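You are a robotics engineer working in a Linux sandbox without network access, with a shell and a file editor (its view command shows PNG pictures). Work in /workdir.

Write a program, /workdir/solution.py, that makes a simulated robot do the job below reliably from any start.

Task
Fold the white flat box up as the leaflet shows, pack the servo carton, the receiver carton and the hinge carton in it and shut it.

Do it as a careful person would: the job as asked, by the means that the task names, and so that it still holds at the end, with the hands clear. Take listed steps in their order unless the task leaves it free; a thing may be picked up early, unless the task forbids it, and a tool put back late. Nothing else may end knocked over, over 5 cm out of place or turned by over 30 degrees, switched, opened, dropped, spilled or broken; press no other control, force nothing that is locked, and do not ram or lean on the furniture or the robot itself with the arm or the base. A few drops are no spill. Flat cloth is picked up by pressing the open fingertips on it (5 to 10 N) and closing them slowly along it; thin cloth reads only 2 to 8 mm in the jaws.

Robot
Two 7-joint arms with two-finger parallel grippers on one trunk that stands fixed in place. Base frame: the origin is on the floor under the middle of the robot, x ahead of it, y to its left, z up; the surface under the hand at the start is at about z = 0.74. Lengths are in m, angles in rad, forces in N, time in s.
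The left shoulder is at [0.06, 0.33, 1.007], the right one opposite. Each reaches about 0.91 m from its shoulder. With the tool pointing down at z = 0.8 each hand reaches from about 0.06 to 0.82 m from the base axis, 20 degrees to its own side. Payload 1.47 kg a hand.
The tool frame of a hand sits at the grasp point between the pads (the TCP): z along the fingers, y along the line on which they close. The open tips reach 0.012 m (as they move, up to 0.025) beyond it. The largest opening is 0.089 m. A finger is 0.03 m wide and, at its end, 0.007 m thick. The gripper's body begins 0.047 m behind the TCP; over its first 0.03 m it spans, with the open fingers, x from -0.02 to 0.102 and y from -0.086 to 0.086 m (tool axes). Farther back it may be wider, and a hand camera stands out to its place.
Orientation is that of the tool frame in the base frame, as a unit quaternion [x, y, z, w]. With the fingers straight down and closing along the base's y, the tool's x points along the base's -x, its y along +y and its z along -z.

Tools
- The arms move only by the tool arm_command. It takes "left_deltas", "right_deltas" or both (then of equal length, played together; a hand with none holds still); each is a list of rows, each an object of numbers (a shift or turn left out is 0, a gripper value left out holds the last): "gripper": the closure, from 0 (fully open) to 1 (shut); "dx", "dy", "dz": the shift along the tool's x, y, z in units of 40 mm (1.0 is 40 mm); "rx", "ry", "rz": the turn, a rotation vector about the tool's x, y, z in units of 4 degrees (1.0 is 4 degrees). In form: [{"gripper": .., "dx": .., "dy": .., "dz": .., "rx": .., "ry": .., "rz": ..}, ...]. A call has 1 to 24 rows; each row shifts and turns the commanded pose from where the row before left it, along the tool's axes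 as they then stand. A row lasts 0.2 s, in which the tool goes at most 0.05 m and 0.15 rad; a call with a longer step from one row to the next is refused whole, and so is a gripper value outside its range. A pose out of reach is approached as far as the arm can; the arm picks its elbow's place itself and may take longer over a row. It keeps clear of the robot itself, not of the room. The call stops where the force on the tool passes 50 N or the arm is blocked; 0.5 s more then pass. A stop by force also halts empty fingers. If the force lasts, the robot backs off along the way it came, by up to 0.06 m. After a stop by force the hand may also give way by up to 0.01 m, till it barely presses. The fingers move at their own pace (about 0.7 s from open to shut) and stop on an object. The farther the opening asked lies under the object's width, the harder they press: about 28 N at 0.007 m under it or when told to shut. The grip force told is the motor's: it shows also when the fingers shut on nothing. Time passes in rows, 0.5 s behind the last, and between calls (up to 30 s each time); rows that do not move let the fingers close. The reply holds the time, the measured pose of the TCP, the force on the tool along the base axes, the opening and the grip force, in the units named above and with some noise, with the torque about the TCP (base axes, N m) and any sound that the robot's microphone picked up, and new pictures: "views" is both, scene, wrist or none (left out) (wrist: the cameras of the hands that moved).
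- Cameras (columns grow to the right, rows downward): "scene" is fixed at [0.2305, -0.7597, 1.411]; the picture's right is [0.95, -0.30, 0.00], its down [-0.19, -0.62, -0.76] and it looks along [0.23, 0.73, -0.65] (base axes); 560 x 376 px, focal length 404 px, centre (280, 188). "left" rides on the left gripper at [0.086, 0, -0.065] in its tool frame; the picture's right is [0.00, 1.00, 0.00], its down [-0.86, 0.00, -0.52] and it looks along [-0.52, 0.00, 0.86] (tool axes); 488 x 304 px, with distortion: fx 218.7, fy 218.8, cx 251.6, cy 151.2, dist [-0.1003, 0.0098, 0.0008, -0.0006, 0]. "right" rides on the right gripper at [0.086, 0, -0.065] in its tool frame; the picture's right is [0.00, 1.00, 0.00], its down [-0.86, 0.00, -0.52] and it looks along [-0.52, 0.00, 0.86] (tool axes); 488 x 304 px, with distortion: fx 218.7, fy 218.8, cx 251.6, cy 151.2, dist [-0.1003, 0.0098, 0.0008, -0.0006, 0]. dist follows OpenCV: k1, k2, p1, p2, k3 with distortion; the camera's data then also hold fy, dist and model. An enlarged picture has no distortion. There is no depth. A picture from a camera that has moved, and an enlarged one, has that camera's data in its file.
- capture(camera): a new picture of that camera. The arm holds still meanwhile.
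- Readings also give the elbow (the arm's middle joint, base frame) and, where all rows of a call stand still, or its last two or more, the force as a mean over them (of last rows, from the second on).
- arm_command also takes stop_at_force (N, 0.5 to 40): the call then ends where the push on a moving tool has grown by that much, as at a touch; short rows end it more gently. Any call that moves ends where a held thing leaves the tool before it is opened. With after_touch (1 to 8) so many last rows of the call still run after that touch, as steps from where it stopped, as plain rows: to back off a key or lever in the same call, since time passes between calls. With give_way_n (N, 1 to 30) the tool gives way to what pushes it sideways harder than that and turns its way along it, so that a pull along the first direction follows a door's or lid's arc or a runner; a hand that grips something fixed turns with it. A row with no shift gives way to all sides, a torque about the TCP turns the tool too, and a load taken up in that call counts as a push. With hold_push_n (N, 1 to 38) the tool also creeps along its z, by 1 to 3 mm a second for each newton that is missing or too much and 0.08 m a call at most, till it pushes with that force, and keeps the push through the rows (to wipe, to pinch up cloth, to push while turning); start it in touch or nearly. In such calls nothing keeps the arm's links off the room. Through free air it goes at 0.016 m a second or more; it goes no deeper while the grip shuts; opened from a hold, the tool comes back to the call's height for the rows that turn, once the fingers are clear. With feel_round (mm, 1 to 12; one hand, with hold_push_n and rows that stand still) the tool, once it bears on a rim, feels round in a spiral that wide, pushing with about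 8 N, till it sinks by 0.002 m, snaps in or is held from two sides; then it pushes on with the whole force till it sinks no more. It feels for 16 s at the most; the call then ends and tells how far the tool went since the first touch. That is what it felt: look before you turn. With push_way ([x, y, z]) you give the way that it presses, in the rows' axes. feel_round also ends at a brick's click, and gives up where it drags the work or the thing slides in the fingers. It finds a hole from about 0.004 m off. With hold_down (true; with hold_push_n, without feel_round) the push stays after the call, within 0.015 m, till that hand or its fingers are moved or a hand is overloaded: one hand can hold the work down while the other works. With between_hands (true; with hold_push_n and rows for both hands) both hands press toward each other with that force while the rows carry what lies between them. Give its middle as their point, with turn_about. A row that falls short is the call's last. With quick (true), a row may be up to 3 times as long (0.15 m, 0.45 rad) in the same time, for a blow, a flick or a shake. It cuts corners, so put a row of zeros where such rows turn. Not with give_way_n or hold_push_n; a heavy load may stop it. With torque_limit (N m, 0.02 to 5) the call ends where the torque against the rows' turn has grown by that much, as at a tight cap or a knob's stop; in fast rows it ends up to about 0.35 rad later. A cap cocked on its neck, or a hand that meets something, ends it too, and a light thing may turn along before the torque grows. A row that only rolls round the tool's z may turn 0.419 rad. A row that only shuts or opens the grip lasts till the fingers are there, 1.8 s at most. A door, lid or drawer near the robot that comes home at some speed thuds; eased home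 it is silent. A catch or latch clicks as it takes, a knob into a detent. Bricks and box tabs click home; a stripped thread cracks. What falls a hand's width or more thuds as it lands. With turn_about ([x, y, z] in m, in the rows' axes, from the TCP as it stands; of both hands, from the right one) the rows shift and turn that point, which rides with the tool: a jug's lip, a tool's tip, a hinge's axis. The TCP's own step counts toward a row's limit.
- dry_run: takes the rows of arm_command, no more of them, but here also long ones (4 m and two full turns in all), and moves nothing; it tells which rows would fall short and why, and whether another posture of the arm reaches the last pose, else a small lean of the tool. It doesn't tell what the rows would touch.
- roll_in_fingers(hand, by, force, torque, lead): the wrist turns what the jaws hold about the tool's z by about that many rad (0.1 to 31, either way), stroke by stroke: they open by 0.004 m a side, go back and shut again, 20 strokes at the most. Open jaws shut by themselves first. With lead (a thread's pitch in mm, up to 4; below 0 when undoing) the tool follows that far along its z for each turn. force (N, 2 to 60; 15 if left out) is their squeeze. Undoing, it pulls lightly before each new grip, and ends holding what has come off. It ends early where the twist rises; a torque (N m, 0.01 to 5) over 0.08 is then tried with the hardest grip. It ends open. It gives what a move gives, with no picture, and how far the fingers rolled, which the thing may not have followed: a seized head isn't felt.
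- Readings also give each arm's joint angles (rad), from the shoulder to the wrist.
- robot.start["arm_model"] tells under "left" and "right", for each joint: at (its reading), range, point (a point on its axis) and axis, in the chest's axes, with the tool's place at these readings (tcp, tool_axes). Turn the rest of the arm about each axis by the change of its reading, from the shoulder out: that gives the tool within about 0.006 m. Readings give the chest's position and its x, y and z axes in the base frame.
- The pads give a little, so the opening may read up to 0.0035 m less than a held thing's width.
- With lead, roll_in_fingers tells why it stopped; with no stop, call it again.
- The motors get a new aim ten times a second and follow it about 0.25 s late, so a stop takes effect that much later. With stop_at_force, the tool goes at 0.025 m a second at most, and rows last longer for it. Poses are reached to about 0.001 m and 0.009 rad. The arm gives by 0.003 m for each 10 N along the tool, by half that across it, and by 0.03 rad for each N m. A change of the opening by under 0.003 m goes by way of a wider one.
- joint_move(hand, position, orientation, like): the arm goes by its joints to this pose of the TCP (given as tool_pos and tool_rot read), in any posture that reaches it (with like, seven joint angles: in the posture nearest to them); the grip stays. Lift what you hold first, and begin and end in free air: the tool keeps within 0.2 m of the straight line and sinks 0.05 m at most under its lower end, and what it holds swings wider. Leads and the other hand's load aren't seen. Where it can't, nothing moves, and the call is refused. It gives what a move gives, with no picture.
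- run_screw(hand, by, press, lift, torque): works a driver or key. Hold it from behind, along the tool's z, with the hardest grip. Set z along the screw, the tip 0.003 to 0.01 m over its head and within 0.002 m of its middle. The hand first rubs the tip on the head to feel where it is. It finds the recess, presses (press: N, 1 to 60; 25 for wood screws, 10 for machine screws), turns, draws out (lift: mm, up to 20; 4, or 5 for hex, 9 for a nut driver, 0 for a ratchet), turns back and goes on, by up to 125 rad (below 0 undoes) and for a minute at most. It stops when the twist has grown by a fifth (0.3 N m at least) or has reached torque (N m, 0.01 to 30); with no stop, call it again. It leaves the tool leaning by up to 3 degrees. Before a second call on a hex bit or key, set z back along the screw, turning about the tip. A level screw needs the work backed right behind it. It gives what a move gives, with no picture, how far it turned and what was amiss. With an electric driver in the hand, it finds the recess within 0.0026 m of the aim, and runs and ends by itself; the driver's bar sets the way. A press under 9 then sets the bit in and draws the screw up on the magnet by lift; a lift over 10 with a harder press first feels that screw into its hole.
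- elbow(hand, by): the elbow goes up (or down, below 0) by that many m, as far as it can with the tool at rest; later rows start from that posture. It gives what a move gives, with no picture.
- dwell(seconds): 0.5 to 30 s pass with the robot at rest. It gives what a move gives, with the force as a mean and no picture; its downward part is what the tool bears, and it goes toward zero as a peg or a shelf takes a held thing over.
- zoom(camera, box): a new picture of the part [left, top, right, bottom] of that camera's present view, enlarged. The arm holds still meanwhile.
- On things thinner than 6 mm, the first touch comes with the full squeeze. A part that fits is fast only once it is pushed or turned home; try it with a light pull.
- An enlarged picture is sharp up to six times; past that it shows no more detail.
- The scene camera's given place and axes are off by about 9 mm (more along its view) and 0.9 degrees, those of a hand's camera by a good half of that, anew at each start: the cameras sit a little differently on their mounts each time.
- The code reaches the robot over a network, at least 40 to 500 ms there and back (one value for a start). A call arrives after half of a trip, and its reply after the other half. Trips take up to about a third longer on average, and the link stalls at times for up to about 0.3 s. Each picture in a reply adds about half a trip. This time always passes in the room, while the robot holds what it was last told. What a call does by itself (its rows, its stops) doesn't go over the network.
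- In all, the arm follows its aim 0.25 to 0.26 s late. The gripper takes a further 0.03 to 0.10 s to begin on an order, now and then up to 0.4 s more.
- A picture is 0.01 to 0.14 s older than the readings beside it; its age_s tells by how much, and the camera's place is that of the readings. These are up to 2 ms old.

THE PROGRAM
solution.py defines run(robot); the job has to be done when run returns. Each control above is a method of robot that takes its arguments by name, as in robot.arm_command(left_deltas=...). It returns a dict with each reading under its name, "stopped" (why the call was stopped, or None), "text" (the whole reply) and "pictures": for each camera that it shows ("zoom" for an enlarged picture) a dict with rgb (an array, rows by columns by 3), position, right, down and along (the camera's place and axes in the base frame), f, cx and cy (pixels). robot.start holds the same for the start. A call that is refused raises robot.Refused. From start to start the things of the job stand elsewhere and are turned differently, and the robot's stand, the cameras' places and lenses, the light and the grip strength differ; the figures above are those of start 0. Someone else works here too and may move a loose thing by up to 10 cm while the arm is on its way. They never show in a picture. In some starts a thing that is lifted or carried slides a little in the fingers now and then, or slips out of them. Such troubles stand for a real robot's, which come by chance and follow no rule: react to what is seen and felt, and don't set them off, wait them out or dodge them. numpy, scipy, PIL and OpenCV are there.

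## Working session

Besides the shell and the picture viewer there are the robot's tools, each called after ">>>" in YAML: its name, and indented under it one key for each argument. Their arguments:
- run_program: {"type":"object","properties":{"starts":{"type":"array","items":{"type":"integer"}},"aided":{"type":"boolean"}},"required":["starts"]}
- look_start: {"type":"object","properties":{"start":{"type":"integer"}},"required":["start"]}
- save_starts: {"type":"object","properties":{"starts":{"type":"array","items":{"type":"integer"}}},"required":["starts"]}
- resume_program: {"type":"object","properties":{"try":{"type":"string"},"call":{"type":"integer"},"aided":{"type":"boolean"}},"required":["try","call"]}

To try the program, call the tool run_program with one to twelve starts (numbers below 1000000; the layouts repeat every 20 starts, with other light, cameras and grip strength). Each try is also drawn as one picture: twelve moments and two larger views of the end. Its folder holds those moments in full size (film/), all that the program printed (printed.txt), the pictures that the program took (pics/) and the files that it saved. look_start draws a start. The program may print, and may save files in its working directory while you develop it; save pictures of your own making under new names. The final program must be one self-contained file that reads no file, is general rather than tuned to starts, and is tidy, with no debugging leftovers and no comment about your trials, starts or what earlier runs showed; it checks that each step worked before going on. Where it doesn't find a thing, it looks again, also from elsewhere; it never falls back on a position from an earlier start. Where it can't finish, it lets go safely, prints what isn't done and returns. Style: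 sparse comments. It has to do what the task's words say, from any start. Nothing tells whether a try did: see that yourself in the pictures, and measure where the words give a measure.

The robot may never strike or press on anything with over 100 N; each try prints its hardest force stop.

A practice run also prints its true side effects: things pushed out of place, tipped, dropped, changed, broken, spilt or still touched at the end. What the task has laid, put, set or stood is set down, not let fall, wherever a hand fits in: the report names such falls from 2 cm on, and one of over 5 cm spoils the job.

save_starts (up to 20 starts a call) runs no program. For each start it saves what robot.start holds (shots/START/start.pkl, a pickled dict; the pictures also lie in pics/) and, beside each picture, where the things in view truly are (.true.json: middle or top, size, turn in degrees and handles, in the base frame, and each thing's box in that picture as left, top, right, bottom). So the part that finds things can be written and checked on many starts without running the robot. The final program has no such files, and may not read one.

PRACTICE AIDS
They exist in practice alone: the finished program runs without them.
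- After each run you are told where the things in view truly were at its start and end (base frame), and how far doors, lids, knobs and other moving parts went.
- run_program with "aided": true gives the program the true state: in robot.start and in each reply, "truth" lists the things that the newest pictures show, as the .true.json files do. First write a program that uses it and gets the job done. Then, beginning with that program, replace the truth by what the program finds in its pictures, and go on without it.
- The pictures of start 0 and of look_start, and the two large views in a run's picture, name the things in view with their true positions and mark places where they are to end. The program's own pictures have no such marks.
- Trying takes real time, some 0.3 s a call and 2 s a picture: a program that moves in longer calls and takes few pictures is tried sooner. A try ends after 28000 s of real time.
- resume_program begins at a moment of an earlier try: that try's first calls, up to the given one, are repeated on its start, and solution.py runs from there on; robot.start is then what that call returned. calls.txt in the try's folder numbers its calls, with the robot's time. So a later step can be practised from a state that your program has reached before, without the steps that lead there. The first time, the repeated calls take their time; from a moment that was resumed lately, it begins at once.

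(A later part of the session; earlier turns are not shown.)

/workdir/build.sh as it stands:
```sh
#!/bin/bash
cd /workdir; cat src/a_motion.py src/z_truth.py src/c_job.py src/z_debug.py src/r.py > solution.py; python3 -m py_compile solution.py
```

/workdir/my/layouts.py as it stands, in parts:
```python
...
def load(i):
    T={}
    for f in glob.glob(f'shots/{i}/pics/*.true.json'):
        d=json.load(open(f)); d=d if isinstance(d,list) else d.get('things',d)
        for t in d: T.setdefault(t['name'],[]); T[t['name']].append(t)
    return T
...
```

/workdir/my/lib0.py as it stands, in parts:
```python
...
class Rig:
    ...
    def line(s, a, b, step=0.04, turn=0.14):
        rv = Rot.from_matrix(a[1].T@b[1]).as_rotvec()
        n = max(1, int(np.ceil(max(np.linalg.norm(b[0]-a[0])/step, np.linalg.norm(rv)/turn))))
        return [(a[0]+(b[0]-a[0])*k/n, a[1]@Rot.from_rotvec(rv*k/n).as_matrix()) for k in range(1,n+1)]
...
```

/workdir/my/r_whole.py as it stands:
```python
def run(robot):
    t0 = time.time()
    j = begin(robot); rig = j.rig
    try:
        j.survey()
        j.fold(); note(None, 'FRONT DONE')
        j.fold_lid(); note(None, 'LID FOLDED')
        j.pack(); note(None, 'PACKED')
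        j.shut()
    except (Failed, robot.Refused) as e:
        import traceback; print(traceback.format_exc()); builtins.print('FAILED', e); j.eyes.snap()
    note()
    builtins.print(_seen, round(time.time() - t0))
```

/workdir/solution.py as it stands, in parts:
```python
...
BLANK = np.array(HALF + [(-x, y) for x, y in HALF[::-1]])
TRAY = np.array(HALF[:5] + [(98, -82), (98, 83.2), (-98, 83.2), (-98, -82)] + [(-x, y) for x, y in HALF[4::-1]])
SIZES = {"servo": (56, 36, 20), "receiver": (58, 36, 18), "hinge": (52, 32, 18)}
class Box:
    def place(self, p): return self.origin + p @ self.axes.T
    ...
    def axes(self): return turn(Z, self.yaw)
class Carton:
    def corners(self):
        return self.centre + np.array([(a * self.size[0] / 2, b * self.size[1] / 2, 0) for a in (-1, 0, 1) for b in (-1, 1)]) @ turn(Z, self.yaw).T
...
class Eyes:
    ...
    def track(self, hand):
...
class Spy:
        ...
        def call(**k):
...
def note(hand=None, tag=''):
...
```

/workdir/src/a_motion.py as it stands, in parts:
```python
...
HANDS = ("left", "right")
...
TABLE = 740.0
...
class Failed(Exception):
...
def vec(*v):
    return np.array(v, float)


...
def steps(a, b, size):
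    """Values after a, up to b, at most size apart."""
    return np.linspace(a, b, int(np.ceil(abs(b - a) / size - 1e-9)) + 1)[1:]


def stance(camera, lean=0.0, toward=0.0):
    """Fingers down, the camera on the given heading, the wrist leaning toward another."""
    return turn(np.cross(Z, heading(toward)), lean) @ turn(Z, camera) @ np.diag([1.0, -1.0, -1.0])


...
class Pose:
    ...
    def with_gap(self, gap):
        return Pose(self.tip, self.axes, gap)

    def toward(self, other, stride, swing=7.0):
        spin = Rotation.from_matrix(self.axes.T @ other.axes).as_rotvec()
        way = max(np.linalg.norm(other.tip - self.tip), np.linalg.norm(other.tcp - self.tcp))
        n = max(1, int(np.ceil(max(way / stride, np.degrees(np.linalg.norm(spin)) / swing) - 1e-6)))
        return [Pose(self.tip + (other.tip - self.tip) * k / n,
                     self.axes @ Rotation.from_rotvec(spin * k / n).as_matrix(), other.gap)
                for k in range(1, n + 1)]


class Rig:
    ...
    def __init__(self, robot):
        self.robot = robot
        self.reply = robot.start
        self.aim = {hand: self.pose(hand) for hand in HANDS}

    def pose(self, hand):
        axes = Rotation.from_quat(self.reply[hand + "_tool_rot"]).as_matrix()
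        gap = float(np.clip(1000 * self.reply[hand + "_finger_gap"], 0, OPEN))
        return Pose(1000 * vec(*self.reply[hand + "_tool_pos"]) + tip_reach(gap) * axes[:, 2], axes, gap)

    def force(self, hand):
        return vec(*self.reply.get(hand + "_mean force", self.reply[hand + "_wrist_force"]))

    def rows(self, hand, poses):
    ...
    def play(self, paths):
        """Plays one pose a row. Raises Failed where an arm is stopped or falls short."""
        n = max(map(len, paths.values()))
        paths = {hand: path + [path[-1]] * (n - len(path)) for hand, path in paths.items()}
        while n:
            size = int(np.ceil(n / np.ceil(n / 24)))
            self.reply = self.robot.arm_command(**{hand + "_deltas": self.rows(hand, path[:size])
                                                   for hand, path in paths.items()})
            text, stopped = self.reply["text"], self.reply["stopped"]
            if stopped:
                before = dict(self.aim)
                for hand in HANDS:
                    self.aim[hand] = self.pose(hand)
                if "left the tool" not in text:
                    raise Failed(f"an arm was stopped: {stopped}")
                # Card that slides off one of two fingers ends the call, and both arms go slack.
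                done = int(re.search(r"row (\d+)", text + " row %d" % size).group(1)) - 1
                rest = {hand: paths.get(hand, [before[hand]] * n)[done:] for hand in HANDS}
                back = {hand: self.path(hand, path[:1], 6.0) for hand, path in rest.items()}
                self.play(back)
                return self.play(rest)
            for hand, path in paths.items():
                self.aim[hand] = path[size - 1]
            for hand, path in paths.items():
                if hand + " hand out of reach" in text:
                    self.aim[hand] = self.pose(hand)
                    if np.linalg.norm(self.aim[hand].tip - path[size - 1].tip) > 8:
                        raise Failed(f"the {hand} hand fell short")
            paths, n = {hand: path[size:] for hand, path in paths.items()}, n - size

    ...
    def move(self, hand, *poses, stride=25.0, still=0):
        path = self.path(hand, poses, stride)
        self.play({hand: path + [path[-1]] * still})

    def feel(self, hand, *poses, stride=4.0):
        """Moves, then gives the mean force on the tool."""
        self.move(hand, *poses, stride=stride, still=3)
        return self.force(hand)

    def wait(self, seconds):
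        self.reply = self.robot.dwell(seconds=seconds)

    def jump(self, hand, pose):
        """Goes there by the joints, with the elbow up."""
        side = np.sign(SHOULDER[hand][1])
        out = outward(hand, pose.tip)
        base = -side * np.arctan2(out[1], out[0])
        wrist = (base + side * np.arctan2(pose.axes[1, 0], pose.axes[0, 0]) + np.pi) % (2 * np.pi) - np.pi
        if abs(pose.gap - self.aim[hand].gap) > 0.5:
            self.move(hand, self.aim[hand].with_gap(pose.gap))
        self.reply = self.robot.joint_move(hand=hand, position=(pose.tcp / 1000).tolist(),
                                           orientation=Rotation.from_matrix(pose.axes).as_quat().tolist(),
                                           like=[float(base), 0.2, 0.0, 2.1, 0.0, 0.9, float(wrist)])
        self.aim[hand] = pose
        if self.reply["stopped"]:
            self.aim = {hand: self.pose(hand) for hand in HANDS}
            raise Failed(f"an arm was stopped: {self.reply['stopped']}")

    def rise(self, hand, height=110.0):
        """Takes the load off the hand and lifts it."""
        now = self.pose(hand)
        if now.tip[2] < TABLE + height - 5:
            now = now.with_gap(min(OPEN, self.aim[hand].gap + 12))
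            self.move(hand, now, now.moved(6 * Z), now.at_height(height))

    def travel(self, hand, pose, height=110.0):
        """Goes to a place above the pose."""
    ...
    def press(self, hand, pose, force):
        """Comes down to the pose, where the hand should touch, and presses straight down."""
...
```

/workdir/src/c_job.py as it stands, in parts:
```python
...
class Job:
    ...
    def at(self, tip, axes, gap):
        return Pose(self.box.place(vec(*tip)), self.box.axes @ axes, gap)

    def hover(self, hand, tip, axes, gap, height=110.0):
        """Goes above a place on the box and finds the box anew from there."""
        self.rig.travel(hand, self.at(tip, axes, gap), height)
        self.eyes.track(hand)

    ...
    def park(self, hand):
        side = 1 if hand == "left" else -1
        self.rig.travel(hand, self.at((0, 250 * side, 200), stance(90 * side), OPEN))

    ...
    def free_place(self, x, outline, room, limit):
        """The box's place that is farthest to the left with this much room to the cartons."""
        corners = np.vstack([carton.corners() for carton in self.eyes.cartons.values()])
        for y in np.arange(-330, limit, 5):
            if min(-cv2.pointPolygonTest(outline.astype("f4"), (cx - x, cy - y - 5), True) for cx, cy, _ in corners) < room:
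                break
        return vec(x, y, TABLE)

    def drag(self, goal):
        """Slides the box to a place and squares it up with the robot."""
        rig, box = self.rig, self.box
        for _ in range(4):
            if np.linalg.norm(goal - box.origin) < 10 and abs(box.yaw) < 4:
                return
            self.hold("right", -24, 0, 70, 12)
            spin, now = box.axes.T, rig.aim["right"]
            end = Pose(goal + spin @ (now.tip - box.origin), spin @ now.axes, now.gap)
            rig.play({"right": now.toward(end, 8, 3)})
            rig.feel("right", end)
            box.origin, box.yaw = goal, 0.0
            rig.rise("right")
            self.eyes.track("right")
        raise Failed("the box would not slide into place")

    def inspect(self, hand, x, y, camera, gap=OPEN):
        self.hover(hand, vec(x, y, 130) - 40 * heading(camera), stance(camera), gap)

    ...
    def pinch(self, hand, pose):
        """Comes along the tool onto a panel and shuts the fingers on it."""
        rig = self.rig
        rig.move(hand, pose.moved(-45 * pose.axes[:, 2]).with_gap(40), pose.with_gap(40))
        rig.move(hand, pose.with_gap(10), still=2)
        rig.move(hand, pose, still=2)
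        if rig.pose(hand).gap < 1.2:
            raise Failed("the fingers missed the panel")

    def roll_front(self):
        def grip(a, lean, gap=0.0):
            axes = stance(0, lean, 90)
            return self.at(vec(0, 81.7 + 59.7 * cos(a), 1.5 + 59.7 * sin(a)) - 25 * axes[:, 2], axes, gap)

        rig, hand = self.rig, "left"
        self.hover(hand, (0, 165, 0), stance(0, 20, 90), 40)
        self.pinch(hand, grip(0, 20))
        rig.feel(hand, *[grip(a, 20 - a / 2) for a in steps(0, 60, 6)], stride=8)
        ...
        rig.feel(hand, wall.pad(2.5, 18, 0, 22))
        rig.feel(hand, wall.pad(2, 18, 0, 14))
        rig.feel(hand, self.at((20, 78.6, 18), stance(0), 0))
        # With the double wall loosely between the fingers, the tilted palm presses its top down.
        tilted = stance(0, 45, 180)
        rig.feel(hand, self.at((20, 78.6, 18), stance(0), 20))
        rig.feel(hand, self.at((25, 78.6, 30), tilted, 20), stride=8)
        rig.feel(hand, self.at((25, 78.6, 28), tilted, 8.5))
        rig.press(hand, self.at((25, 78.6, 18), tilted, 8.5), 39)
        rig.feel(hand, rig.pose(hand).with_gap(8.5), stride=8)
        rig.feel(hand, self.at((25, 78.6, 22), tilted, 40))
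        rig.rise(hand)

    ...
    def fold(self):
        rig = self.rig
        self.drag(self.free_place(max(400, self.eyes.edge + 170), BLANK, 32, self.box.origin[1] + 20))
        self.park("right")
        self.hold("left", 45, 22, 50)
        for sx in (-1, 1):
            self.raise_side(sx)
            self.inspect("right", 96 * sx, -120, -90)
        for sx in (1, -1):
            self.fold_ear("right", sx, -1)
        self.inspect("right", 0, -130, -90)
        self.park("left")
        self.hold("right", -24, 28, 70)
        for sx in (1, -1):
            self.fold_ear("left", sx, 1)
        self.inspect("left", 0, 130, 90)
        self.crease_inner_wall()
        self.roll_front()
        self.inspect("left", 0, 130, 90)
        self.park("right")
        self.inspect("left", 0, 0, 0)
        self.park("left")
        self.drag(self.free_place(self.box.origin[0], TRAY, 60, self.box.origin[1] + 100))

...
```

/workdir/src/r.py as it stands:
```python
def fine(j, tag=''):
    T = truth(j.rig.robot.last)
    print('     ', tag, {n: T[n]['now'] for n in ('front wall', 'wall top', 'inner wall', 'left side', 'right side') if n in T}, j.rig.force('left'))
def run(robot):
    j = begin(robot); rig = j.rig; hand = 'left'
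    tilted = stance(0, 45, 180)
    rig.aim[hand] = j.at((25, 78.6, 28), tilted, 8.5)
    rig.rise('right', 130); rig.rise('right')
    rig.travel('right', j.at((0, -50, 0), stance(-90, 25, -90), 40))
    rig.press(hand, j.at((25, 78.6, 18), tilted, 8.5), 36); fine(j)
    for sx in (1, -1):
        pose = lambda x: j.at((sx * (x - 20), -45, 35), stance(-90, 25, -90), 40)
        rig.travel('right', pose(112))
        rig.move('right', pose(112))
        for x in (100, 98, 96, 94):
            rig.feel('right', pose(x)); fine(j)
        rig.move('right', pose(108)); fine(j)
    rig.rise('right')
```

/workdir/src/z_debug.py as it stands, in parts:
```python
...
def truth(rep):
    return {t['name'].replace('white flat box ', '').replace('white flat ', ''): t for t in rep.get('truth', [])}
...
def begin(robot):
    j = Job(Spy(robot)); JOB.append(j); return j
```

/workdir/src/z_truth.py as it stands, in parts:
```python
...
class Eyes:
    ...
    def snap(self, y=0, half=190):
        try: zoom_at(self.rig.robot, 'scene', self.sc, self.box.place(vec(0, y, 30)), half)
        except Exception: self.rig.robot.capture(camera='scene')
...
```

```bash
cd /workdir
python3 - <<'E'
s=open('/workdir/src/c_job.py').read()
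a=s.index('    def drag(self, goal):'); b=s.index('    def inspect(')
s=s[:a]+'''    def square_up(self, goal):
        """Slides the blank, caught between two fingertips in opposite notches, square to the robot."""
        rig, box = self.rig, self.box
        tilted = stance(0, 25, 180)

        def pegs(loose, z):
            return {"left": self.at((-99.3 - 10 * loose, 153.3 + 10 * loose, z), stance(90), 0),
                    "right": self.at(vec(114 + 16 * loose, -144.2 - 7 * loose, z) + 15 * tilted[:, 0], tilted, 0)}

        for _ in range(4):
            if np.linalg.norm(goal - box.origin) < 8 and abs(box.yaw) < 3:
                return
            for hand in HANDS:
                rig.travel(hand, pegs(1, 0)[hand])
            for hand in HANDS:
                self.eyes.track(hand)
            rig.together(pegs(1, 8))
            rig.together(pegs(1, 1), stride=4, still=3); note('left'); note('right')
            if max(rig.force(hand)[2] for hand in HANDS) < 4:
                way, middle = [pegs(0, 1)], vec(0, -69, 0)
                start, yaw = box.place(middle), box.yaw
                for k in steps(0, 1, 0.1):
                    box.yaw = (1 - k) * yaw
                    box.origin = start + k * (goal + middle - start) - box.axes @ middle
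                    way.append(pegs(0, 1))
                rig.together(*way, stride=5, still=3); note('left'); note('right')
                rig.together(pegs(0.4, 1), stride=5)
            rig.together(pegs(0.4, 110))
            self.eyes.track("left")
        raise Failed("the blank would not slide into place")

    def shift(self, goal):
        """Slides the box by its finished front wall."""
        rig, box = self.rig, self.box
        grip = (0, 78.4, 30), stance(0), 5.0
        self.hover("left", *grip[:2], 40)
        self.pinch("left", self.at(*grip))
        box.origin, box.yaw = goal, 0.0
        rig.feel("left", self.at(*grip), stride=12)
        rig.feel("left", self.at(*grip).with_gap(30))
        rig.rise("left")

'''+s[b:]
s=s.replace("self.drag(self.free_place(max(400","self.square_up(self.free_place(max(400")
s=s.replace('''        self.inspect("left", 0, 0, 0)
        self.park("left")
        self.drag(''','''        self.shift(''')
s=s.replace('''        rig.move(hand, pose.with_gap(10), still=2)
''','''        rig.move(hand, pose.with_gap(pose.gap + 10), still=2)
''')
s=s.replace('''        rig.press(hand, self.at((25, 78.6, 18), tilted, 8.5), 39)
''','''        rig.clicks = 0
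        rig.press(hand, self.at((25, 78.6, 18), tilted, 8.5), 37)
        rig.wait(1.5)
        for sx in (-1, 1, -1):
            if not rig.clicks:
                self.nudge_side(sx)
        if not rig.clicks:
            raise Failed("the front wall's tabs did not click home")
''')
s=s.replace('''    def roll_front(self):''','''    def nudge_side(self, sx):
        """Pushes a side upright, so that its ear no longer props up the top of the front wall."""
        def pad(x):
            return vec(sx * (x - 20), -45, 35), stance(-90, 25, -90), 40

        self.hover("right", *pad(112))
        self.rig.move("right", self.at(*pad(112)))
        for x in (99, 97.5, 96):
            if sx * self.rig.feel("right", self.at(*pad(x)))[0] > 4 or self.rig.clicks:
                break
        self.rig.move("right", self.at(*pad(108)))

    def roll_front(self):''')
open('/workdir/src/c_job.py','w').write(s)
s=open('/workdir/src/a_motion.py').read()
s=s.replace('''    def feel(self, hand''','''    def together(self, *pairs, stride=25.0, still=0):
        """Moves both hands in step."""
        paths = {hand: [self.aim[hand]] for hand in HANDS}
        for pair in pairs:
            n = max(len(paths[hand][-1].toward(pair[hand], stride)) for hand in HANDS)
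            for hand, path in paths.items():
                path += path[-1].toward(pair[hand], stride, n)
        self.play({hand: path[1:] + [path[-1]] * still for hand, path in paths.items()})

    def feel(self, hand''')
s=s.replace('def toward(self, other, stride, swing=7.0):','def toward(self, other, stride, least=1):').replace('n = max(1, int(np.ceil(max(way / stride, np.degrees(np.linalg.norm(spin)) / swing) - 1e-6)))','n = max(least, int(np.ceil(max(way / stride, np.degrees(np.linalg.norm(spin)) / 7) - 1e-6)))')
s=s.replace('''        self.reply = robot.start
''','''        self.reply = robot.start
        self.clicks = 0
''')
s=s.replace('''    def pose(self, hand):''','''    def call(self, control, **arguments):
        self.reply = getattr(self.robot, control)(**arguments)
        self.clicks += sum(line.count("click") for line in self.reply["text"].splitlines() if line.startswith("heard"))

    def pose(self, hand):''')
s=s.replace('''            self.reply = self.robot.arm_command(**{hand + "_deltas": self.rows(hand, path[:size])
                                                   for hand, path in paths.items()})''','''            self.call("arm_command", **{hand + "_deltas": self.rows(hand, path[:size]) for hand, path in paths.items()})''')
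s=s.replace('self.reply = self.robot.dwell(seconds=seconds)','self.call("dwell", seconds=seconds)')
s=s.replace('''        self.reply = self.robot.joint_move(hand=hand, position=(pose.tcp / 1000).tolist(),
                                           orientation=Rotation.from_matrix(pose.axes).as_quat().tolist(),
                                           like=[float(base), 0.2, 0.0, 2.1, 0.0, 0.9, float(wrist)])''','''        self.call("joint_move", hand=hand, position=(pose.tcp / 1000).tolist(),
                  orientation=Rotation.from_matrix(pose.axes).as_quat().tolist(),
                  like=[float(base), 0.2, 0.0, 2.1, 0.0, 0.9, float(wrist)])''')
open('/workdir/src/a_motion.py','w').write(s)
E
cp my/r_whole.py src/r.py; ./build.sh; cat > my/plan_check.py <<'E'
import sys; sys.path.insert(0,'my'); sys.path.insert(0,'.')
from layouts import load
import builtins
from solution import *
print=builtins.print
for i in range(20):
    T=load(i); b=T['white flat box'][0]; j=Job.__new__(Job); j.box=Box(); j.box.origin=vec(b['centre'][0]*1000,b['centre'][1]*1000,TABLE); j.box.yaw=b['yaw']%360-180
    j.eyes=Eyes.__new__(Eyes); j.eyes.cartons={}
    for n in SIZES:
        c=j.eyes.cartons[n]=Carton(); t=T[n+' carton'][0]; c.centre,c.yaw,c.size=1000*vec(*t['centre']),t['yaw'],SIZES[n]
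    s=T['aileron servo'][0]['centre'] if 'aileron servo' in T else (0.377,0.205)
    edge,end=s[0]*1000-127,s[1]*1000-750
    g=j.free_place(max(400,edge+170),BLANK,32,j.box.origin[1]+20); g2=j.free_place(g[0],TRAY,60,g[1]+100)
    box=j.box; o=box.origin.copy(); middle=vec(0,-69,0); start,yaw=box.place(middle),box.yaw; cl=[]; mx=[]
    C=np.vstack([c.corners() for c in j.eyes.cartons.values()])
    for k in np.linspace(0,1,11):
        box.yaw=(1-k)*yaw; box.origin=start+k*(g+middle-start)-box.axes@middle
        P=box.place(np.c_[BLANK,0*BLANK[:,0]])[:,:2]
        cl.append(min(-cv2.pointPolygonTest(P.astype('f4'),(x,y),True) for x,y,_ in C)); mx.append(P[:,0].max())
    print(i,o[:2],round(yaw),'->',g[:2],'clear',round(cl[0]),round(min(cl)),'xmax-edge',round(mx[0]-edge),round(max(mx)-edge),'flap-end',round(g[1]-331-end),'| 2nd',g2[1],round(g2[1]-331-end))
E
python3 my/plan_check.py
```

```text
0 [ 497. -105.] -28 -> [ 470. -140.] clear 42 22 xmax-edge 383 383 flap-end 24 | 2nd -60.0 104
1 [ 453. -118.] 11 -> [ 400. -105.] clear 43 35 xmax-edge 438 438 flap-end 9 | 2nd -20.0 94
2 [ 478. -150.] -20 -> [ 420. -160.] clear 22 13 xmax-edge 404 404 flap-end 54 | 2nd -75.0 139
3 [496. -49.] -2 -> [470. -60.] clear 22 22 xmax-edge 349 349 flap-end 4 | 2nd 25.0 89
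4 [ 414. -258.] 6 -> [ 400. -300.] clear 8 8 xmax-edge 378 378 flap-end -36 | 2nd -220.0 44
5 [ 423. -155.] -15 -> [ 420. -150.] clear 55 35 xmax-edge 341 341 flap-end 64 | 2nd -70.0 144
6 [538. -71.] -11 -> [ 470. -115.] clear 26 7 xmax-edge 400 400 flap-end -51 | 2nd -30.0 34
7 [ 484. -166.] -20 -> [ 420. -195.] clear 50 20 xmax-edge 410 410 flap-end -31 | 2nd -115.0 49
8 [400. -97.] -11 -> [ 420. -115.] clear 28 28 xmax-edge 312 320 flap-end 99 | 2nd -30.0 184
9 [ 432. -158.] 30 -> [ 420. -175.] clear 25 18 xmax-edge 432 432 flap-end -11 | 2nd -95.0 69
10 [423. -61.] 28 -> [420. -45.] clear 75 44 xmax-edge 417 417 flap-end 19 | 2nd 40.0 104
11 [ 389. -158.] 10 -> [ 400. -155.] clear 26 26 xmax-edge 370 370 flap-end 9 | 2nd -75.0 89
12 [ 348. -135.] -7 -> [ 400. -125.] clear 44 36 xmax-edge 306 350 flap-end 39 | 2nd -45.0 119
13 [466. -99.] -9 -> [ 420. -130.] clear 37 12 xmax-edge 376 376 flap-end 84 | 2nd -50.0 164
14 [ 436. -135.] -8 -> [ 400. -125.] clear 42 35 xmax-edge 395 395 flap-end 39 | 2nd -40.0 124
15 [ 386. -151.] -10 -> [ 400. -160.] clear 32 32 xmax-edge 347 350 flap-end 4 | 2nd -115.0 49
16 [477. -26.] -5 -> [420. -80.] clear 31 24 xmax-edge 383 383 flap-end -16 | 2nd 0.0 64
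17 [ 454. -155.] -24 -> [ 420. -185.] clear 33 24 xmax-edge 386 386 flap-end 29 | 2nd -105.0 109
18 [ 412. -152.] -21 -> [ 420. -140.] clear 28 26 xmax-edge 340 340 flap-end 24 | 2nd -45.0 119
19 [415. -94.] -22 -> [ 420. -105.] clear 44 34 xmax-edge 344 344 flap-end 9 | 2nd -25.0 89
```

>>> run_program:
  starts: [0,9,12,6]
  aided: true

```text
start 0: the program ran to its end; ended at 396 s after 200 calls; force stops 0; side effects: parcel front is still touched; parcel roll is still touched; parcel inner is still touched; picture: runs/041_start0/film.png
truly, at the start (base frame, m): white flat box middle [0.497, -0.105, 0.741], turned 152.0 degrees; servo carton middle [0.453, 0.152, 0.75], turned 19.0 degrees; white flat box inside top [0.497, -0.106, 0.743], turned 152.0 degrees; receiver carton middle [0.371, 0.115, 0.749], turned 157.0 degrees; hinge carton middle [0.682, 0.14, 0.749], turned -145.0 degrees; white flat box back wall middle [0.447, -0.2, 0.741], turned to -0.0 degrees (shut 90.0, open 0.0); white flat box right back ear middle [0.338, -0.142, 0.741], turned to 0.0 degrees (shut 90.0, open 0.0); white flat box right side middle [0.389, -0.047, 0.741], turned to 0.0 degrees (shut 90.0, open 0.0); white flat box lid middle [0.398, -0.291, 0.741], turned to 0.0 degrees (shut 90.0, open 0.0); white flat box left back ear middle [0.556, -0.257, 0.741], turned to 0.0 degrees (shut 90.0, open 0.0); white flat box right lid wing middle [0.297, -0.241, 0.741], turned to 0.0 degrees (shut 90.0, open 0.0); aileron servo middle [0.427, 0.255, 0.756], turned -82.0 degrees; white flat box left side middle [0.606, -0.162, 0.741], turned to 0.0 degrees (shut 90.0, open 0.0); white flat box front wall middle [0.548, -0.009, 0.741], turned to -0.0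 degrees (shut 90.0, open 0.0); white flat box left lid wing middle [0.496, -0.347, 0.741], turned to 0.0 degrees (shut 90.0, open 0.0); white flat box right front ear middle [0.439, 0.048, 0.741], turned to -0.0 degrees (shut 90.0, open 0.0)
truly, at the end (base frame, m): white flat box middle [0.477, -0.143, 0.742], turned 180.0 degrees; servo carton middle [0.453, 0.152, 0.75], turned 19.0 degrees; white flat box inside top [0.477, -0.145, 0.743], turned 180.0 degrees; receiver carton middle [0.371, 0.115, 0.749], turned 157.0 degrees; hinge carton middle [0.682, 0.14, 0.749], turned -145.0 degrees; white flat box inner wall middle [0.477, -0.069, 0.771], turned to 109.1 degrees (shut 90.0, open 0.0); white flat box front wall middle [0.477, -0.062, 0.768], turned to 89.9 degrees (shut 90.0, open 0.0); white flat box wall top middle [0.477, -0.065, 0.796], turned to 69.5 degrees (shut 90.0, open 0.0); white flat box right back ear middle [0.41, -0.222, 0.767], turned to 87.8 degrees (shut 90.0, open 0.0); white flat box left front ear middle [0.544, -0.065, 0.767], turned to 89.6 degrees (shut 90.0, open 0.0); white flat box right side middle [0.381, -0.143, 0.768], turned to 91.4 degrees (shut 90.0, open 0.0); white flat box right front ear middle [0.41, -0.065, 0.767], turned to 89.6 degrees (shut 90.0, open 0.0); white flat box back wall middle [0.476, -0.252, 0.742], turned to -0.2 degrees (shut 90.0, open 0.0); white flat box left side middle [0.573, -0.144, 0.768], turned to 91.4 degrees (shut 90.0, open 0.0); white flat box left back ear middle [0.543, -0.222, 0.767], turned to 89.0 degrees (shut 90.0, open 0.0); white flat box right lid wing middle [0.364, -0.358, 0.742], turned to 0.1 degrees (shut 90.0, open 0.0)
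truly, parts that move: white flat box back wall turns from 90 (shut) to 0 (open) degrees: -0 at the start, -0.6 to 0.2 on the way, -0.2 at the end; white flat box right back ear turns from 90 (shut) to 0 (open) degrees: 0 at the start, -63.1 to 152.5 on the way, 87.8 at the end; white flat box right side turns from 90 (shut) to 0 (open) degrees: 0 at the start, 0 to 156.3 on the way, 91.4 at the end; white flat box lid turns from 90 (shut) to 0 (open) degrees: 0 at the start, -0.2 to 0 on the way, -0.1 at the end; white flat box left back ear turns from 90 (shut) to 0 (open) degrees: 0 at the start, -72.4 to 153.3 on the way, 89 at the end; white flat box right lid wing turns from 90 (shut) to 0 (open) degrees: 0 at the start, 0 to 0.1 on the way, 0.1 at the end; white flat box left side turns from 90 (shut) to 0 (open) degrees: 0 at the start, 0 to 159.1 on the way, 91.4 at the end; white flat box front wall turns from 90 (shut) to 0 (open) degrees: -0 at the start, -0.1 to 90.6 on the way, 89.9 at the end
FAILED the front wall's tabs did not click home
{'bw': '0', 'fw': '90', 'lbe': '89', 'llw': '0', 'ls': '91', 'l': '0', 'rbe': '88', 'rfe': '90', 'rlw': '0', 'rs': '91', 'box': '477,-143,0', 'tilt': '0', 'lf': '0', 'iw': '109', 'lfe': '90', 'wt': '70'} 372

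start 9: the program ran to its end; ended at 721 s after 388 calls; force stops 0; side effects: none; picture: runs/041_start9/film.png
truly, at the start (base frame, m): white flat box middle [0.432, -0.158, 0.741], turned -150.0 degrees; servo carton middle [0.335, 0.08, 0.75], turned -158.0 degrees; white flat box inside top [0.433, -0.159, 0.743], turned -150.0 degrees; receiver carton middle [0.399, 0.168, 0.749], turned -7.0 degrees; hinge carton middle [0.51, 0.077, 0.749], turned -159.0 degrees; aileron servo middle [0.377, 0.255, 0.756], turned -82.0 degrees; wing rib middle [0.538, 0.204, 0.761], turned -90.0 degrees; white flat box lid middle [0.537, -0.341, 0.741], turned to 0.0 degrees (shut 90.0, open 0.0); wing rib middle [0.533, 0.232, 0.761], turned -90.0 degrees; wing rib middle [0.541, 0.26, 0.761], turned -90.0 degrees; white flat box back wall middle [0.486, -0.252, 0.741], turned to -0.0 degrees (shut 90.0, open 0.0); white flat box left lid wing middle [0.636, -0.288, 0.741], turned to 0.0 degrees (shut 90.0, open 0.0); white flat box lid flap middle [0.586, -0.426, 0.741], turned to 0.0 degrees (shut 90.0, open 0.0); wing rib middle [0.535, 0.288, 0.761], turned -90.0 degrees; white flat box right lid wing middle [0.441, -0.4, 0.741], turned to 0.0 degrees (shut 90.0, open 0.0); wing rib middle [0.54, 0.316, 0.761], turned -90.0 degrees
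truly, at the end (base frame, m): white flat box middle [0.429, -0.09, 0.741], turned 180.0 degrees; wing rib middle [0.538, 0.204, 0.761], turned -90.0 degrees; aileron servo middle [0.377, 0.255, 0.756], turned -82.0 degrees; wing rib middle [0.533, 0.232, 0.761], turned -90.0 degrees; white flat box wall top middle [0.429, -0.011, 0.795], turned to 81.9 degrees (shut 90.0, open 0.0); wing rib middle [0.541, 0.26, 0.761], turned -90.0 degrees; white flat box back wall middle [0.429, -0.172, 0.768], turned to 87.7 degrees (shut 90.0, open 0.0); white flat box front wall middle [0.429, -0.008, 0.768], turned to 89.5 degrees (shut 90.0, open 0.0); white flat box inner wall middle [0.429, -0.015, 0.769], turned to 97.2 degrees (shut 90.0, open 0.0); white flat box lid flap middle [0.429, -0.019, 0.772], turned to 87.3 degrees (shut 90.0, open 0.0); wing rib middle [0.535, 0.288, 0.761], turned -90.0 degrees; wing rib middle [0.54, 0.316, 0.761], turned -90.0 degrees; wing rib middle [0.532, 0.344, 0.761], turned -90.0 degrees; white flat box lid middle [0.429, -0.097, 0.794], turned to 92.4 degrees (shut 90.0, open 0.0); rib holder middle [0.532, 0.33, 0.747], turned -90.0 degrees; servo mount middle [0.341, 0.365, 0.755], turned -90.0 degrees
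truly, parts that move: white flat box lid turns from 90 (shut) to 0 (open) degrees: 0 at the start, -0.4 to 92.4 on the way, 92.4 at the end; white flat box back wall turns from 90 (shut) to 0 (open) degrees: -0 at the start, -0.1 to 90.5 on the way, 87.7 at the end; white flat box left lid wing turns from 90 (shut) to 0 (open) degrees: 0 at the start, 0 to 166.5 on the way, 96.2 at the end; white flat box lid flap turns from 90 (shut) to 0 (open) degrees: 0 at the start, 0 to 112.7 on the way, 87.3 at the end; white flat box right lid wing turns from 90 (shut) to 0 (open) degrees: 0 at the start, 0 to 162.2 on the way, 94.6 at the end; white flat box left back ear turns from 90 (shut) to 0 (open) degrees: 0 at the start, -70.6 to 152 on the way, 89.5 at the end; white flat box right back ear turns from 90 (shut) to 0 (open) degrees: 0 at the start, -58.3 to 151.7 on the way, 89.6 at the end; white flat box inner wall turns from 90 (shut) to 0 (open) degrees: -0 at the start, -0 to 128.1 on the way, 97.2 at the end
{'bw': '88', 'iw': '97', 'lbe': '90', 'llw': '96', 'l': '92', 'lf': '87', 'rbe': '90', 'rlw': '95', 'box': '429,-90,0', 'tilt': '0', 'fw': '90', 'rfe': '90', 'rs': '89', 'lfe': '90', 'ls': '89', 'wt': '82'} 617

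start 12: the program ran to its end; ended at 714 s after 371 calls; force stops 0; side effects: none; picture: runs/041_start12/film.png
truly, at the start (base frame, m): white flat box middle [0.348, -0.135, 0.741], turned 173.0 degrees; servo carton middle [0.621, 0.173, 0.75], turned -114.0 degrees; white flat box inside top [0.348, -0.136, 0.743], turned 173.0 degrees; receiver carton middle [0.363, 0.137, 0.749], turned -75.0 degrees; hinge carton middle [0.533, 0.121, 0.749], turned -119.0 degrees; leaflet middle [0.693, -0.221, 0.873], turned -91.0 degrees; white flat box left side middle [0.471, -0.149, 0.741], turned to 0.0 degrees (shut 90.0, open 0.0); white flat box left back ear middle [0.458, -0.255, 0.741], turned to 0.0 degrees (shut 90.0, open 0.0); white flat box left front ear middle [0.483, -0.042, 0.741], turned to -0.0 degrees (shut 90.0, open 0.0); wing rib middle [0.483, 0.232, 0.761], turned -90.0 degrees; wing rib middle [0.488, 0.204, 0.761], turned -90.0 degrees; wing rib middle [0.491, 0.26, 0.761], turned -90.0 degrees; aileron servo middle [0.327, 0.255, 0.756], turned -82.0 degrees; wing rib middle [0.485, 0.288, 0.761], turned -90.0 degrees; wing rib middle [0.49, 0.316, 0.761], turned -90.0 degrees; white flat box back wall middle [0.336, -0.242, 0.741], turned to -0.0 degrees (shut 90.0, open 0.0)
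truly, at the end (base frame, m): wing rib middle [0.483, 0.232, 0.761], turned -90.0 degrees; wing rib middle [0.488, 0.204, 0.761], turned -90.0 degrees; wing rib middle [0.491, 0.26, 0.761], turned -90.0 degrees; aileron servo middle [0.327, 0.255, 0.756], turned -82.0 degrees; wing rib middle [0.485, 0.288, 0.761], turned -90.0 degrees; wing rib middle [0.49, 0.316, 0.761], turned -90.0 degrees; white flat box wall top middle [0.407, 0.041, 0.795], turned to 78.2 degrees (shut 90.0, open 0.0); wing rib middle [0.482, 0.344, 0.761], turned -90.0 degrees; white flat box back wall middle [0.408, -0.12, 0.768], turned to 87.7 degrees (shut 90.0, open 0.0); white flat box front wall middle [0.407, 0.044, 0.768], turned to 89.6 degrees (shut 90.0, open 0.0); rib holder middle [0.482, 0.33, 0.747], turned -90.0 degrees; white flat box inner wall middle [0.407, 0.037, 0.77], turned to 100.9 degrees (shut 90.0, open 0.0); white flat box lid flap middle [0.407, 0.033, 0.772], turned to 87.2 degrees (shut 90.0, open 0.0); root brace middle [0.347, 0.365, 0.752], turned -90.0 degrees; wing rib middle [0.486, 0.372, 0.761], turned -90.0 degrees; small rest middle [0.317, 0.365, 0.747], turned -90.0 degrees
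truly, parts that move: white flat box left side turns from 90 (shut) to 0 (open) degrees: 0 at the start, 0 to 158.6 on the way, 89.3 at the end; white flat box left back ear turns from 90 (shut) to 0 (open) degrees: 0 at the start, -70.7 to 152.6 on the way, 89.7 at the end; white flat box left front ear turns from 90 (shut) to 0 (open) degrees: -0 at the start, -70.7 to 150 on the way, 89.6 at the end; white flat box back wall turns from 90 (shut) to 0 (open) degrees: -0 at the start, -0.1 to 90.5 on the way, 87.7 at the end; white flat box front wall turns from 90 (shut) to 0 (open) degrees: -0 at the start, -0.1 to 90.5 on the way, 89.6 at the end; white flat box left lid wing turns from 90 (shut) to 0 (open) degrees: 0 at the start, 0 to 166.5 on the way, 96.5 at the end; white flat box wall top turns from 90 (shut) to 0 (open) degrees: -0 at the start, -0.6 to 82.3 on the way, 78.2 at the end; white flat box right back ear turns from 90 (shut) to 0 (open) degrees: 0 at the start, -65.6 to 153 on the way, 89.7 at the end
{'bw': '88', 'fw': '90', 'lbe': '90', 'lfe': '90', 'llw': '96', 'ls': '89', 'wt': '78', 'box': '407,-38,0', 'tilt': '0', 'iw': '101', 'l': '92', 'rbe': '90', 'rlw': '94', 'rs': '89', 'rfe': '90', 'lf': '87'} 619

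start 6: the program ran to its end; ended at 762 s after 386 calls; force stops 0; side effects: none; picture: runs/041_start6/film.png
truly, at the start (base frame, m): white flat box middle [0.538, -0.071, 0.741], turned 169.0 degrees; servo carton middle [0.478, 0.229, 0.75], turned 74.0 degrees; white flat box inside top [0.538, -0.073, 0.743], turned 169.0 degrees; receiver carton middle [0.644, 0.171, 0.749], turned 171.0 degrees; hinge carton middle [0.42, 0.142, 0.749], turned 152.0 degrees; wing rib middle [0.588, 0.304, 0.761], turned -90.0 degrees; aileron servo middle [0.427, 0.355, 0.756], turned -82.0 degrees; wing rib middle [0.583, 0.332, 0.761], turned -90.0 degrees; wing rib middle [0.591, 0.36, 0.761], turned -90.0 degrees; white flat box right back ear middle [0.397, -0.153, 0.741], turned to 0.0 degrees (shut 90.0, open 0.0); wing rib middle [0.585, 0.388, 0.761], turned -90.0 degrees; white flat box right side middle [0.417, -0.048, 0.741], turned to 0.0 degrees (shut 90.0, open 0.0); white flat box back wall middle [0.518, -0.178, 0.741], turned to -0.0 degrees (shut 90.0, open 0.0); white flat box inner wall middle [0.57, 0.093, 0.741], turned to -0.0 degrees (shut 90.0, open 0.0); wing rib middle [0.59, 0.416, 0.761], turned -90.0 degrees; white flat box right front ear middle [0.438, 0.058, 0.741], turned to -0.0 degrees (shut 90.0, open 0.0)
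truly, at the end (base frame, m): white flat box middle [0.482, -0.024, 0.741], turned 180.0 degrees; wing rib middle [0.588, 0.304, 0.761], turned -90.0 degrees; white flat box wall top middle [0.482, 0.055, 0.795], turned to 82.4 degrees (shut 90.0, open 0.0); wing rib middle [0.583, 0.332, 0.761], turned -90.0 degrees; aileron servo middle [0.427, 0.355, 0.756], turned -82.0 degrees; white flat box back wall middle [0.482, -0.106, 0.768], turned to 87.7 degrees (shut 90.0, open 0.0); white flat box front wall middle [0.482, 0.058, 0.768], turned to 89.5 degrees (shut 90.0, open 0.0); white flat box inner wall middle [0.482, 0.051, 0.769], turned to 96.8 degrees (shut 90.0, open 0.0); white flat box lid flap middle [0.482, 0.047, 0.772], turned to 87.2 degrees (shut 90.0, open 0.0); wing rib middle [0.591, 0.36, 0.761], turned -90.0 degrees; white flat box right front ear middle [0.414, 0.055, 0.768], turned to 89.6 degrees (shut 90.0, open 0.0); wing rib middle [0.585, 0.388, 0.761], turned -90.0 degrees; white flat box lid middle [0.482, -0.031, 0.794], turned to 92.6 degrees (shut 90.0, open 0.0); wing rib middle [0.59, 0.416, 0.761], turned -90.0 degrees; wing rib middle [0.582, 0.444, 0.761], turned -90.0 degrees; rib holder middle [0.582, 0.43, 0.747], turned -90.0 degrees
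truly, parts that move: white flat box right back ear turns from 90 (shut) to 0 (open) degrees: 0 at the start, -67.7 to 152.6 on the way, 89.6 at the end; white flat box right side turns from 90 (shut) to 0 (open) degrees: 0 at the start, 0 to 157.7 on the way, 89.3 at the end; white flat box back wall turns from 90 (shut) to 0 (open) degrees: -0 at the start, -0.1 to 90.5 on the way, 87.7 at the end; white flat box inner wall turns from 90 (shut) to 0 (open) degrees: -0 at the start, -0 to 129.6 on the way, 96.8 at the end; white flat box right front ear turns from 90 (shut) to 0 (open) degrees: -0 at the start, -67.7 to 150.2 on the way, 89.6 at the end; white flat box right lid wing turns from 90 (shut) to 0 (open) degrees: 0 at the start, 0 to 162.3 on the way, 94.9 at the end; white flat box lid turns from 90 (shut) to 0 (open) degrees: 0 at the start, -0.3 to 92.6 on the way, 92.6 at the end; white flat box front wall turns from 90 (shut) to 0 (open) degrees: -0 at the start, -0.1 to 90.6 on the way, 89.5 at the end
{'bw': '88', 'fw': '90', 'lbe': '90', 'llw': '97', 'ls': '89', 'l': '93', 'rbe': '90', 'rfe': '90', 'rlw': '95', 'rs': '89', 'wt': '82', 'box': '482,-24,0', 'tilt': '0', 'iw': '97', 'lf': '87', 'lfe': '90'} 641
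```

```bash
cd /workdir; ls runs | tail -4; grep "square_up" runs/041*/log.txt | cut -c1-150
```

```text
041_start0
041_start12
041_start6
041_start9
runs/041_start0/log.txt:[22] square_up:13 jump l 
runs/041_start0/log.txt:[24] square_up:13 jump r 
runs/041_start0/log.txt:[25] square_up:15 look 8 
runs/041_start0/log.txt:[26] square_up:15 look 9 
runs/041_start0/log.txt:[28] square_up:17  l (-110.2,162.6,1.6) g0 F(-0.0,0.1,0.1) 
runs/041_start0/log.txt:[28] square_up:17  r (143.2,-150.5,7.2) g0 F(-0.1,-0.1,0.0) 
runs/041_start0/log.txt:[30] square_up:25  l (-99.6,153.3,1.4) g0 F(-0.3,-0.1,-0.2) box=471,-140,0
runs/041_start0/log.txt:[30] square_up:25  r (127.7,-144.5,8.1) g0 F(0.2,0.2,-0.2) 
runs/041_start0/log.txt:[33] square_up:28 look 10 
runs/041_start12/log.txt:[22] square_up:13 jump l 
runs/041_start12/log.txt:[24] square_up:13 jump r 
runs/041_start12/log.txt:[25] square_up:15 look 8 
runs/041_start12/log.txt:[26] square_up:15 look 9 
runs/041_start12/log.txt:[28] square_up:17  l (-110.4,163.8,0.9) g0 F(0.2,-0.1,-0.2) 
runs/041_start12/log.txt:[28] square_up:17  r (142.5,-150.6,7.9) g0 F(0.1,-0.2,-0.1) 
runs/041_start12/log.txt:[30] square_up:25  l (-100.0,153.8,1.8) g0 F(-1.1,0.3,2.2) box=400,-124,0
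runs/041_start12/log.txt:[30] square_up:25  r (126.9,-143.5,8.3) g0 F(0.4,-0.4,0.1) 
runs/041_start12/log.txt:[33] square_up:28 look 10 
runs/041_start6/log.txt:[22] square_up:13 jump l 
runs/041_start6/log.txt:[24] square_up:13 jump r 
runs/041_start6/log.txt:[25] square_up:15 look 8 
runs/041_start6/log.txt:[26] square_up:15 look 9 
runs/041_start6/log.txt:[28] square_up:17  l (-108.7,163.9,0.1) g0 F(-0.3,0.2,0.4) 
runs/041_start6/log.txt:[28] square_up:17  r (143.2,-150.3,7.6) g0 F(-0.0,0.2,-0.2) 
runs/041_start6/log.txt:[30] square_up:25  l (-98.2,153.4,0.8) g0 F(0.0,0.0,0.2) box=482,-113,1
runs/041_start6/log.txt:[30] square_up:25  r (128.1,-143.9,9.1) g0 F(1.4,1.2,4.2) 
runs/041_start6/log.txt:[33] square_up:28 look 10 box=485,-115,1
runs/041_start6/log.txt:[34] square_up:13 jump l 
runs/041_start6/log.txt:[35] square_up:13 jump r 
runs/041_start6/log.txt:[36] square_up:15 look 11 
runs/041_start6/log.txt:[37] square_up:15 look 12 
runs/041_start6/log.txt:[39] square_up:17  l (-108.8,163.3,1.5) g0 F(-0.3,0.2,-0.0) 
runs/041_start6/log.txt:[39] square_up:17  r (142.3,-151.3,8.0) g0 F(-0.2,0.0,0.0) 
runs/041_start6/log.txt:[40] square_up:25  l (-99.6,153.8,0.5) g0 F(0.2,0.1,0.1) lbe=1 box=476,-114,0
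runs/041_start6/log.txt:[40] square_up:25  r (128.6,-144.1,9.0) g0 F(1.0,-0.2,2.5) 
runs/041_start6/log.txt:[43] square_up:28 look 13 box=479,-115,0
runs/041_start6/log.txt:[44] square_up:13 jump l 
runs/041_start6/log.txt:[45] square_up:13 jump r 
runs/041_start6/log.txt:[46] square_up:15 look 14 
runs/041_start6/log.txt:[47] square_up:15 look 15 
runs/041_start6/log.txt:[49] square_up:17  l (-109.2,163.9,1.5) g0 F(-0.1,-0.6,-0.2) 
runs/041_start6/log.txt:[49] square_up:17  r (143.3,-151.2,7.3) g0 F(-0.1,-0.3,0.1) 
runs/041_start6/log.txt:[50] square_up:25  l (-98.7,153.1,1.6) g0 F(-0.1,0.2,-0.1) box=473,-115,0
runs/041_start6/log.txt:[50] square_up:25  r (127.7,-144.6,8.5) g0 F(0.8,0.5,2.5) 
runs/041_start6/log.txt:[53] square_up:28 look 16 box=473,-116,0
runs/041_start9/log.txt:[22] square_up:13 jump l 
runs/041_start9/log.txt:[24] square_up:13 jump r 
runs/041_start9/log.txt:[25] square_up:15 look 8 
runs/041_start9/log.txt:[26] square_up:15 look 9 
runs/041_start9/log.txt:[28] square_up:17  l (-109.2,164.0,1.5) g0 F(0.3,-0.2,-0.3) 
runs/041_start9/log.txt:[28] square_up:17  r (142.7,-151.7,7.7) g0 F(0.1,-0.1,0.2) 
runs/041_start9/log.txt:[30] square_up:25  l (-100.1,153.5,2.9) g0 F(-1.8,0.5,6.0) box=426,-178,8
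runs/041_start9/log.txt:[30] square_up:25  r (127.9,-143.7,9.2) g0 F(1.6,1.5,5.3) 
runs/041_start9/log.txt:[33] square_up:28 look 10 box=426,-179,8
runs/041_start9/log.txt:[34] square_up:13 jump l 
runs/041_start9/log.txt:[35] square_up:13 jump r 
runs/041_start9/log.txt:[36] square_up:15 look 11 
runs/041_start9/log.txt:[37] square_up:15 look 12 
runs/041_start9/log.txt:[39] square_up:17  l (-109.8,163.4,0.9) g0 F(0.0,0.1,-0.0) 
runs/041_start9/log.txt:[39] square_up:17  r (143.6,-151.1,7.4) g0 F(0.0,0.0,0.3) 
runs/041_start9/log.txt:[40] square_up:25  l (-99.1,152.7,1.1) g0 F(-0.3,-1.1,1.6) box=425,-177,2
runs/041_start9/log.txt:[40] square_up:25  r (127.8,-143.4,8.9) g0 F(1.3,0.1,4.4) 
runs/041_start9/log.txt:[43] square_up:28 look 13 box=429,-180,2
runs/041_start9/log.txt:[44] square_up:13 jump l 
runs/041_start9/log.txt:[45] square_up:13 jump r 
runs/041_start9/log.txt:[46] square_up:15 look 14 
runs/041_start9/log.txt:[47] square_up:15 look 15 
runs/041_start9/log.txt:[49] square_up:17  l (-108.6,163.4,0.8) g0 F(0.1,-0.1,-0.1) 
runs/041_start9/log.txt:[49] square_up:17  r (143.4,-151.5,7.0) g0 F(0.1,-0.0,0.2) 
runs/041_start9/log.txt:[50] square_up:25  l (-99.9,152.6,1.0) g0 F(0.1,0.2,-0.2) box=423,-176,1
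runs/041_start9/log.txt:[50] square_up:25  r (126.9,-143.7,8.8) g0 F(1.4,-0.3,2.6) 
runs/041_start9/log.txt:[53] square_up:28 look 16 box=423,-177,1
```

```bash
cd /workdir
cat > src/r.py <<'E'
def fine(j, tag=''):
    T = truth(j.rig.robot.last)
    print('     ', tag, {n: T[n]['now'] for n in ('front wall', 'wall top', 'inner wall', 'left side', 'right side') if n in T}, j.rig.force('left'))
def run(robot):
    j = begin(robot); rig = j.rig; hand = 'left'
    tilted = stance(0, 45, 180)
    rig.feel(hand, j.at((25, 78.6, 30), tilted, 20), stride=8)
    rig.feel(hand, j.at((-10, 78.6, 30), tilted, 20), stride=8)
    rig.feel(hand, j.at((-10, 78.6, 28), tilted, 8.5))
    rig.press(hand, j.at((-10, 78.6, 18), tilted, 8.5), 25); fine(j)
    axes = stance(-90, 15, 0); tip = vec(68, 76, 58)
    rig.rise('right')
    rig.move('right', j.at((90, -24, 110), axes, 0))
    rig.move('right', j.at(tip + 30 * Z + 10 * X, axes, 0), j.at(tip + 10 * Z, axes, 0))
    j.eyes.snap(75, 200)
    rig.press('right', j.at(tip, axes, 0), 28); fine(j)
    rig.robot.capture(camera='right')
    rig.wait(2); fine(j)
    rig.move('right', rig.pose('right'), j.at(tip + 30 * Z + 10 * X, axes, 0), j.at((90, -24, 110), axes, 0)); fine(j)
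    rig.feel(hand, rig.pose(hand).with_gap(8.5), stride=8)
    rig.feel(hand, j.at((-10, 78.6, 22), tilted, 40))
    rig.rise(hand); fine(j)
E
./build.sh
```

```text
(no output)
```

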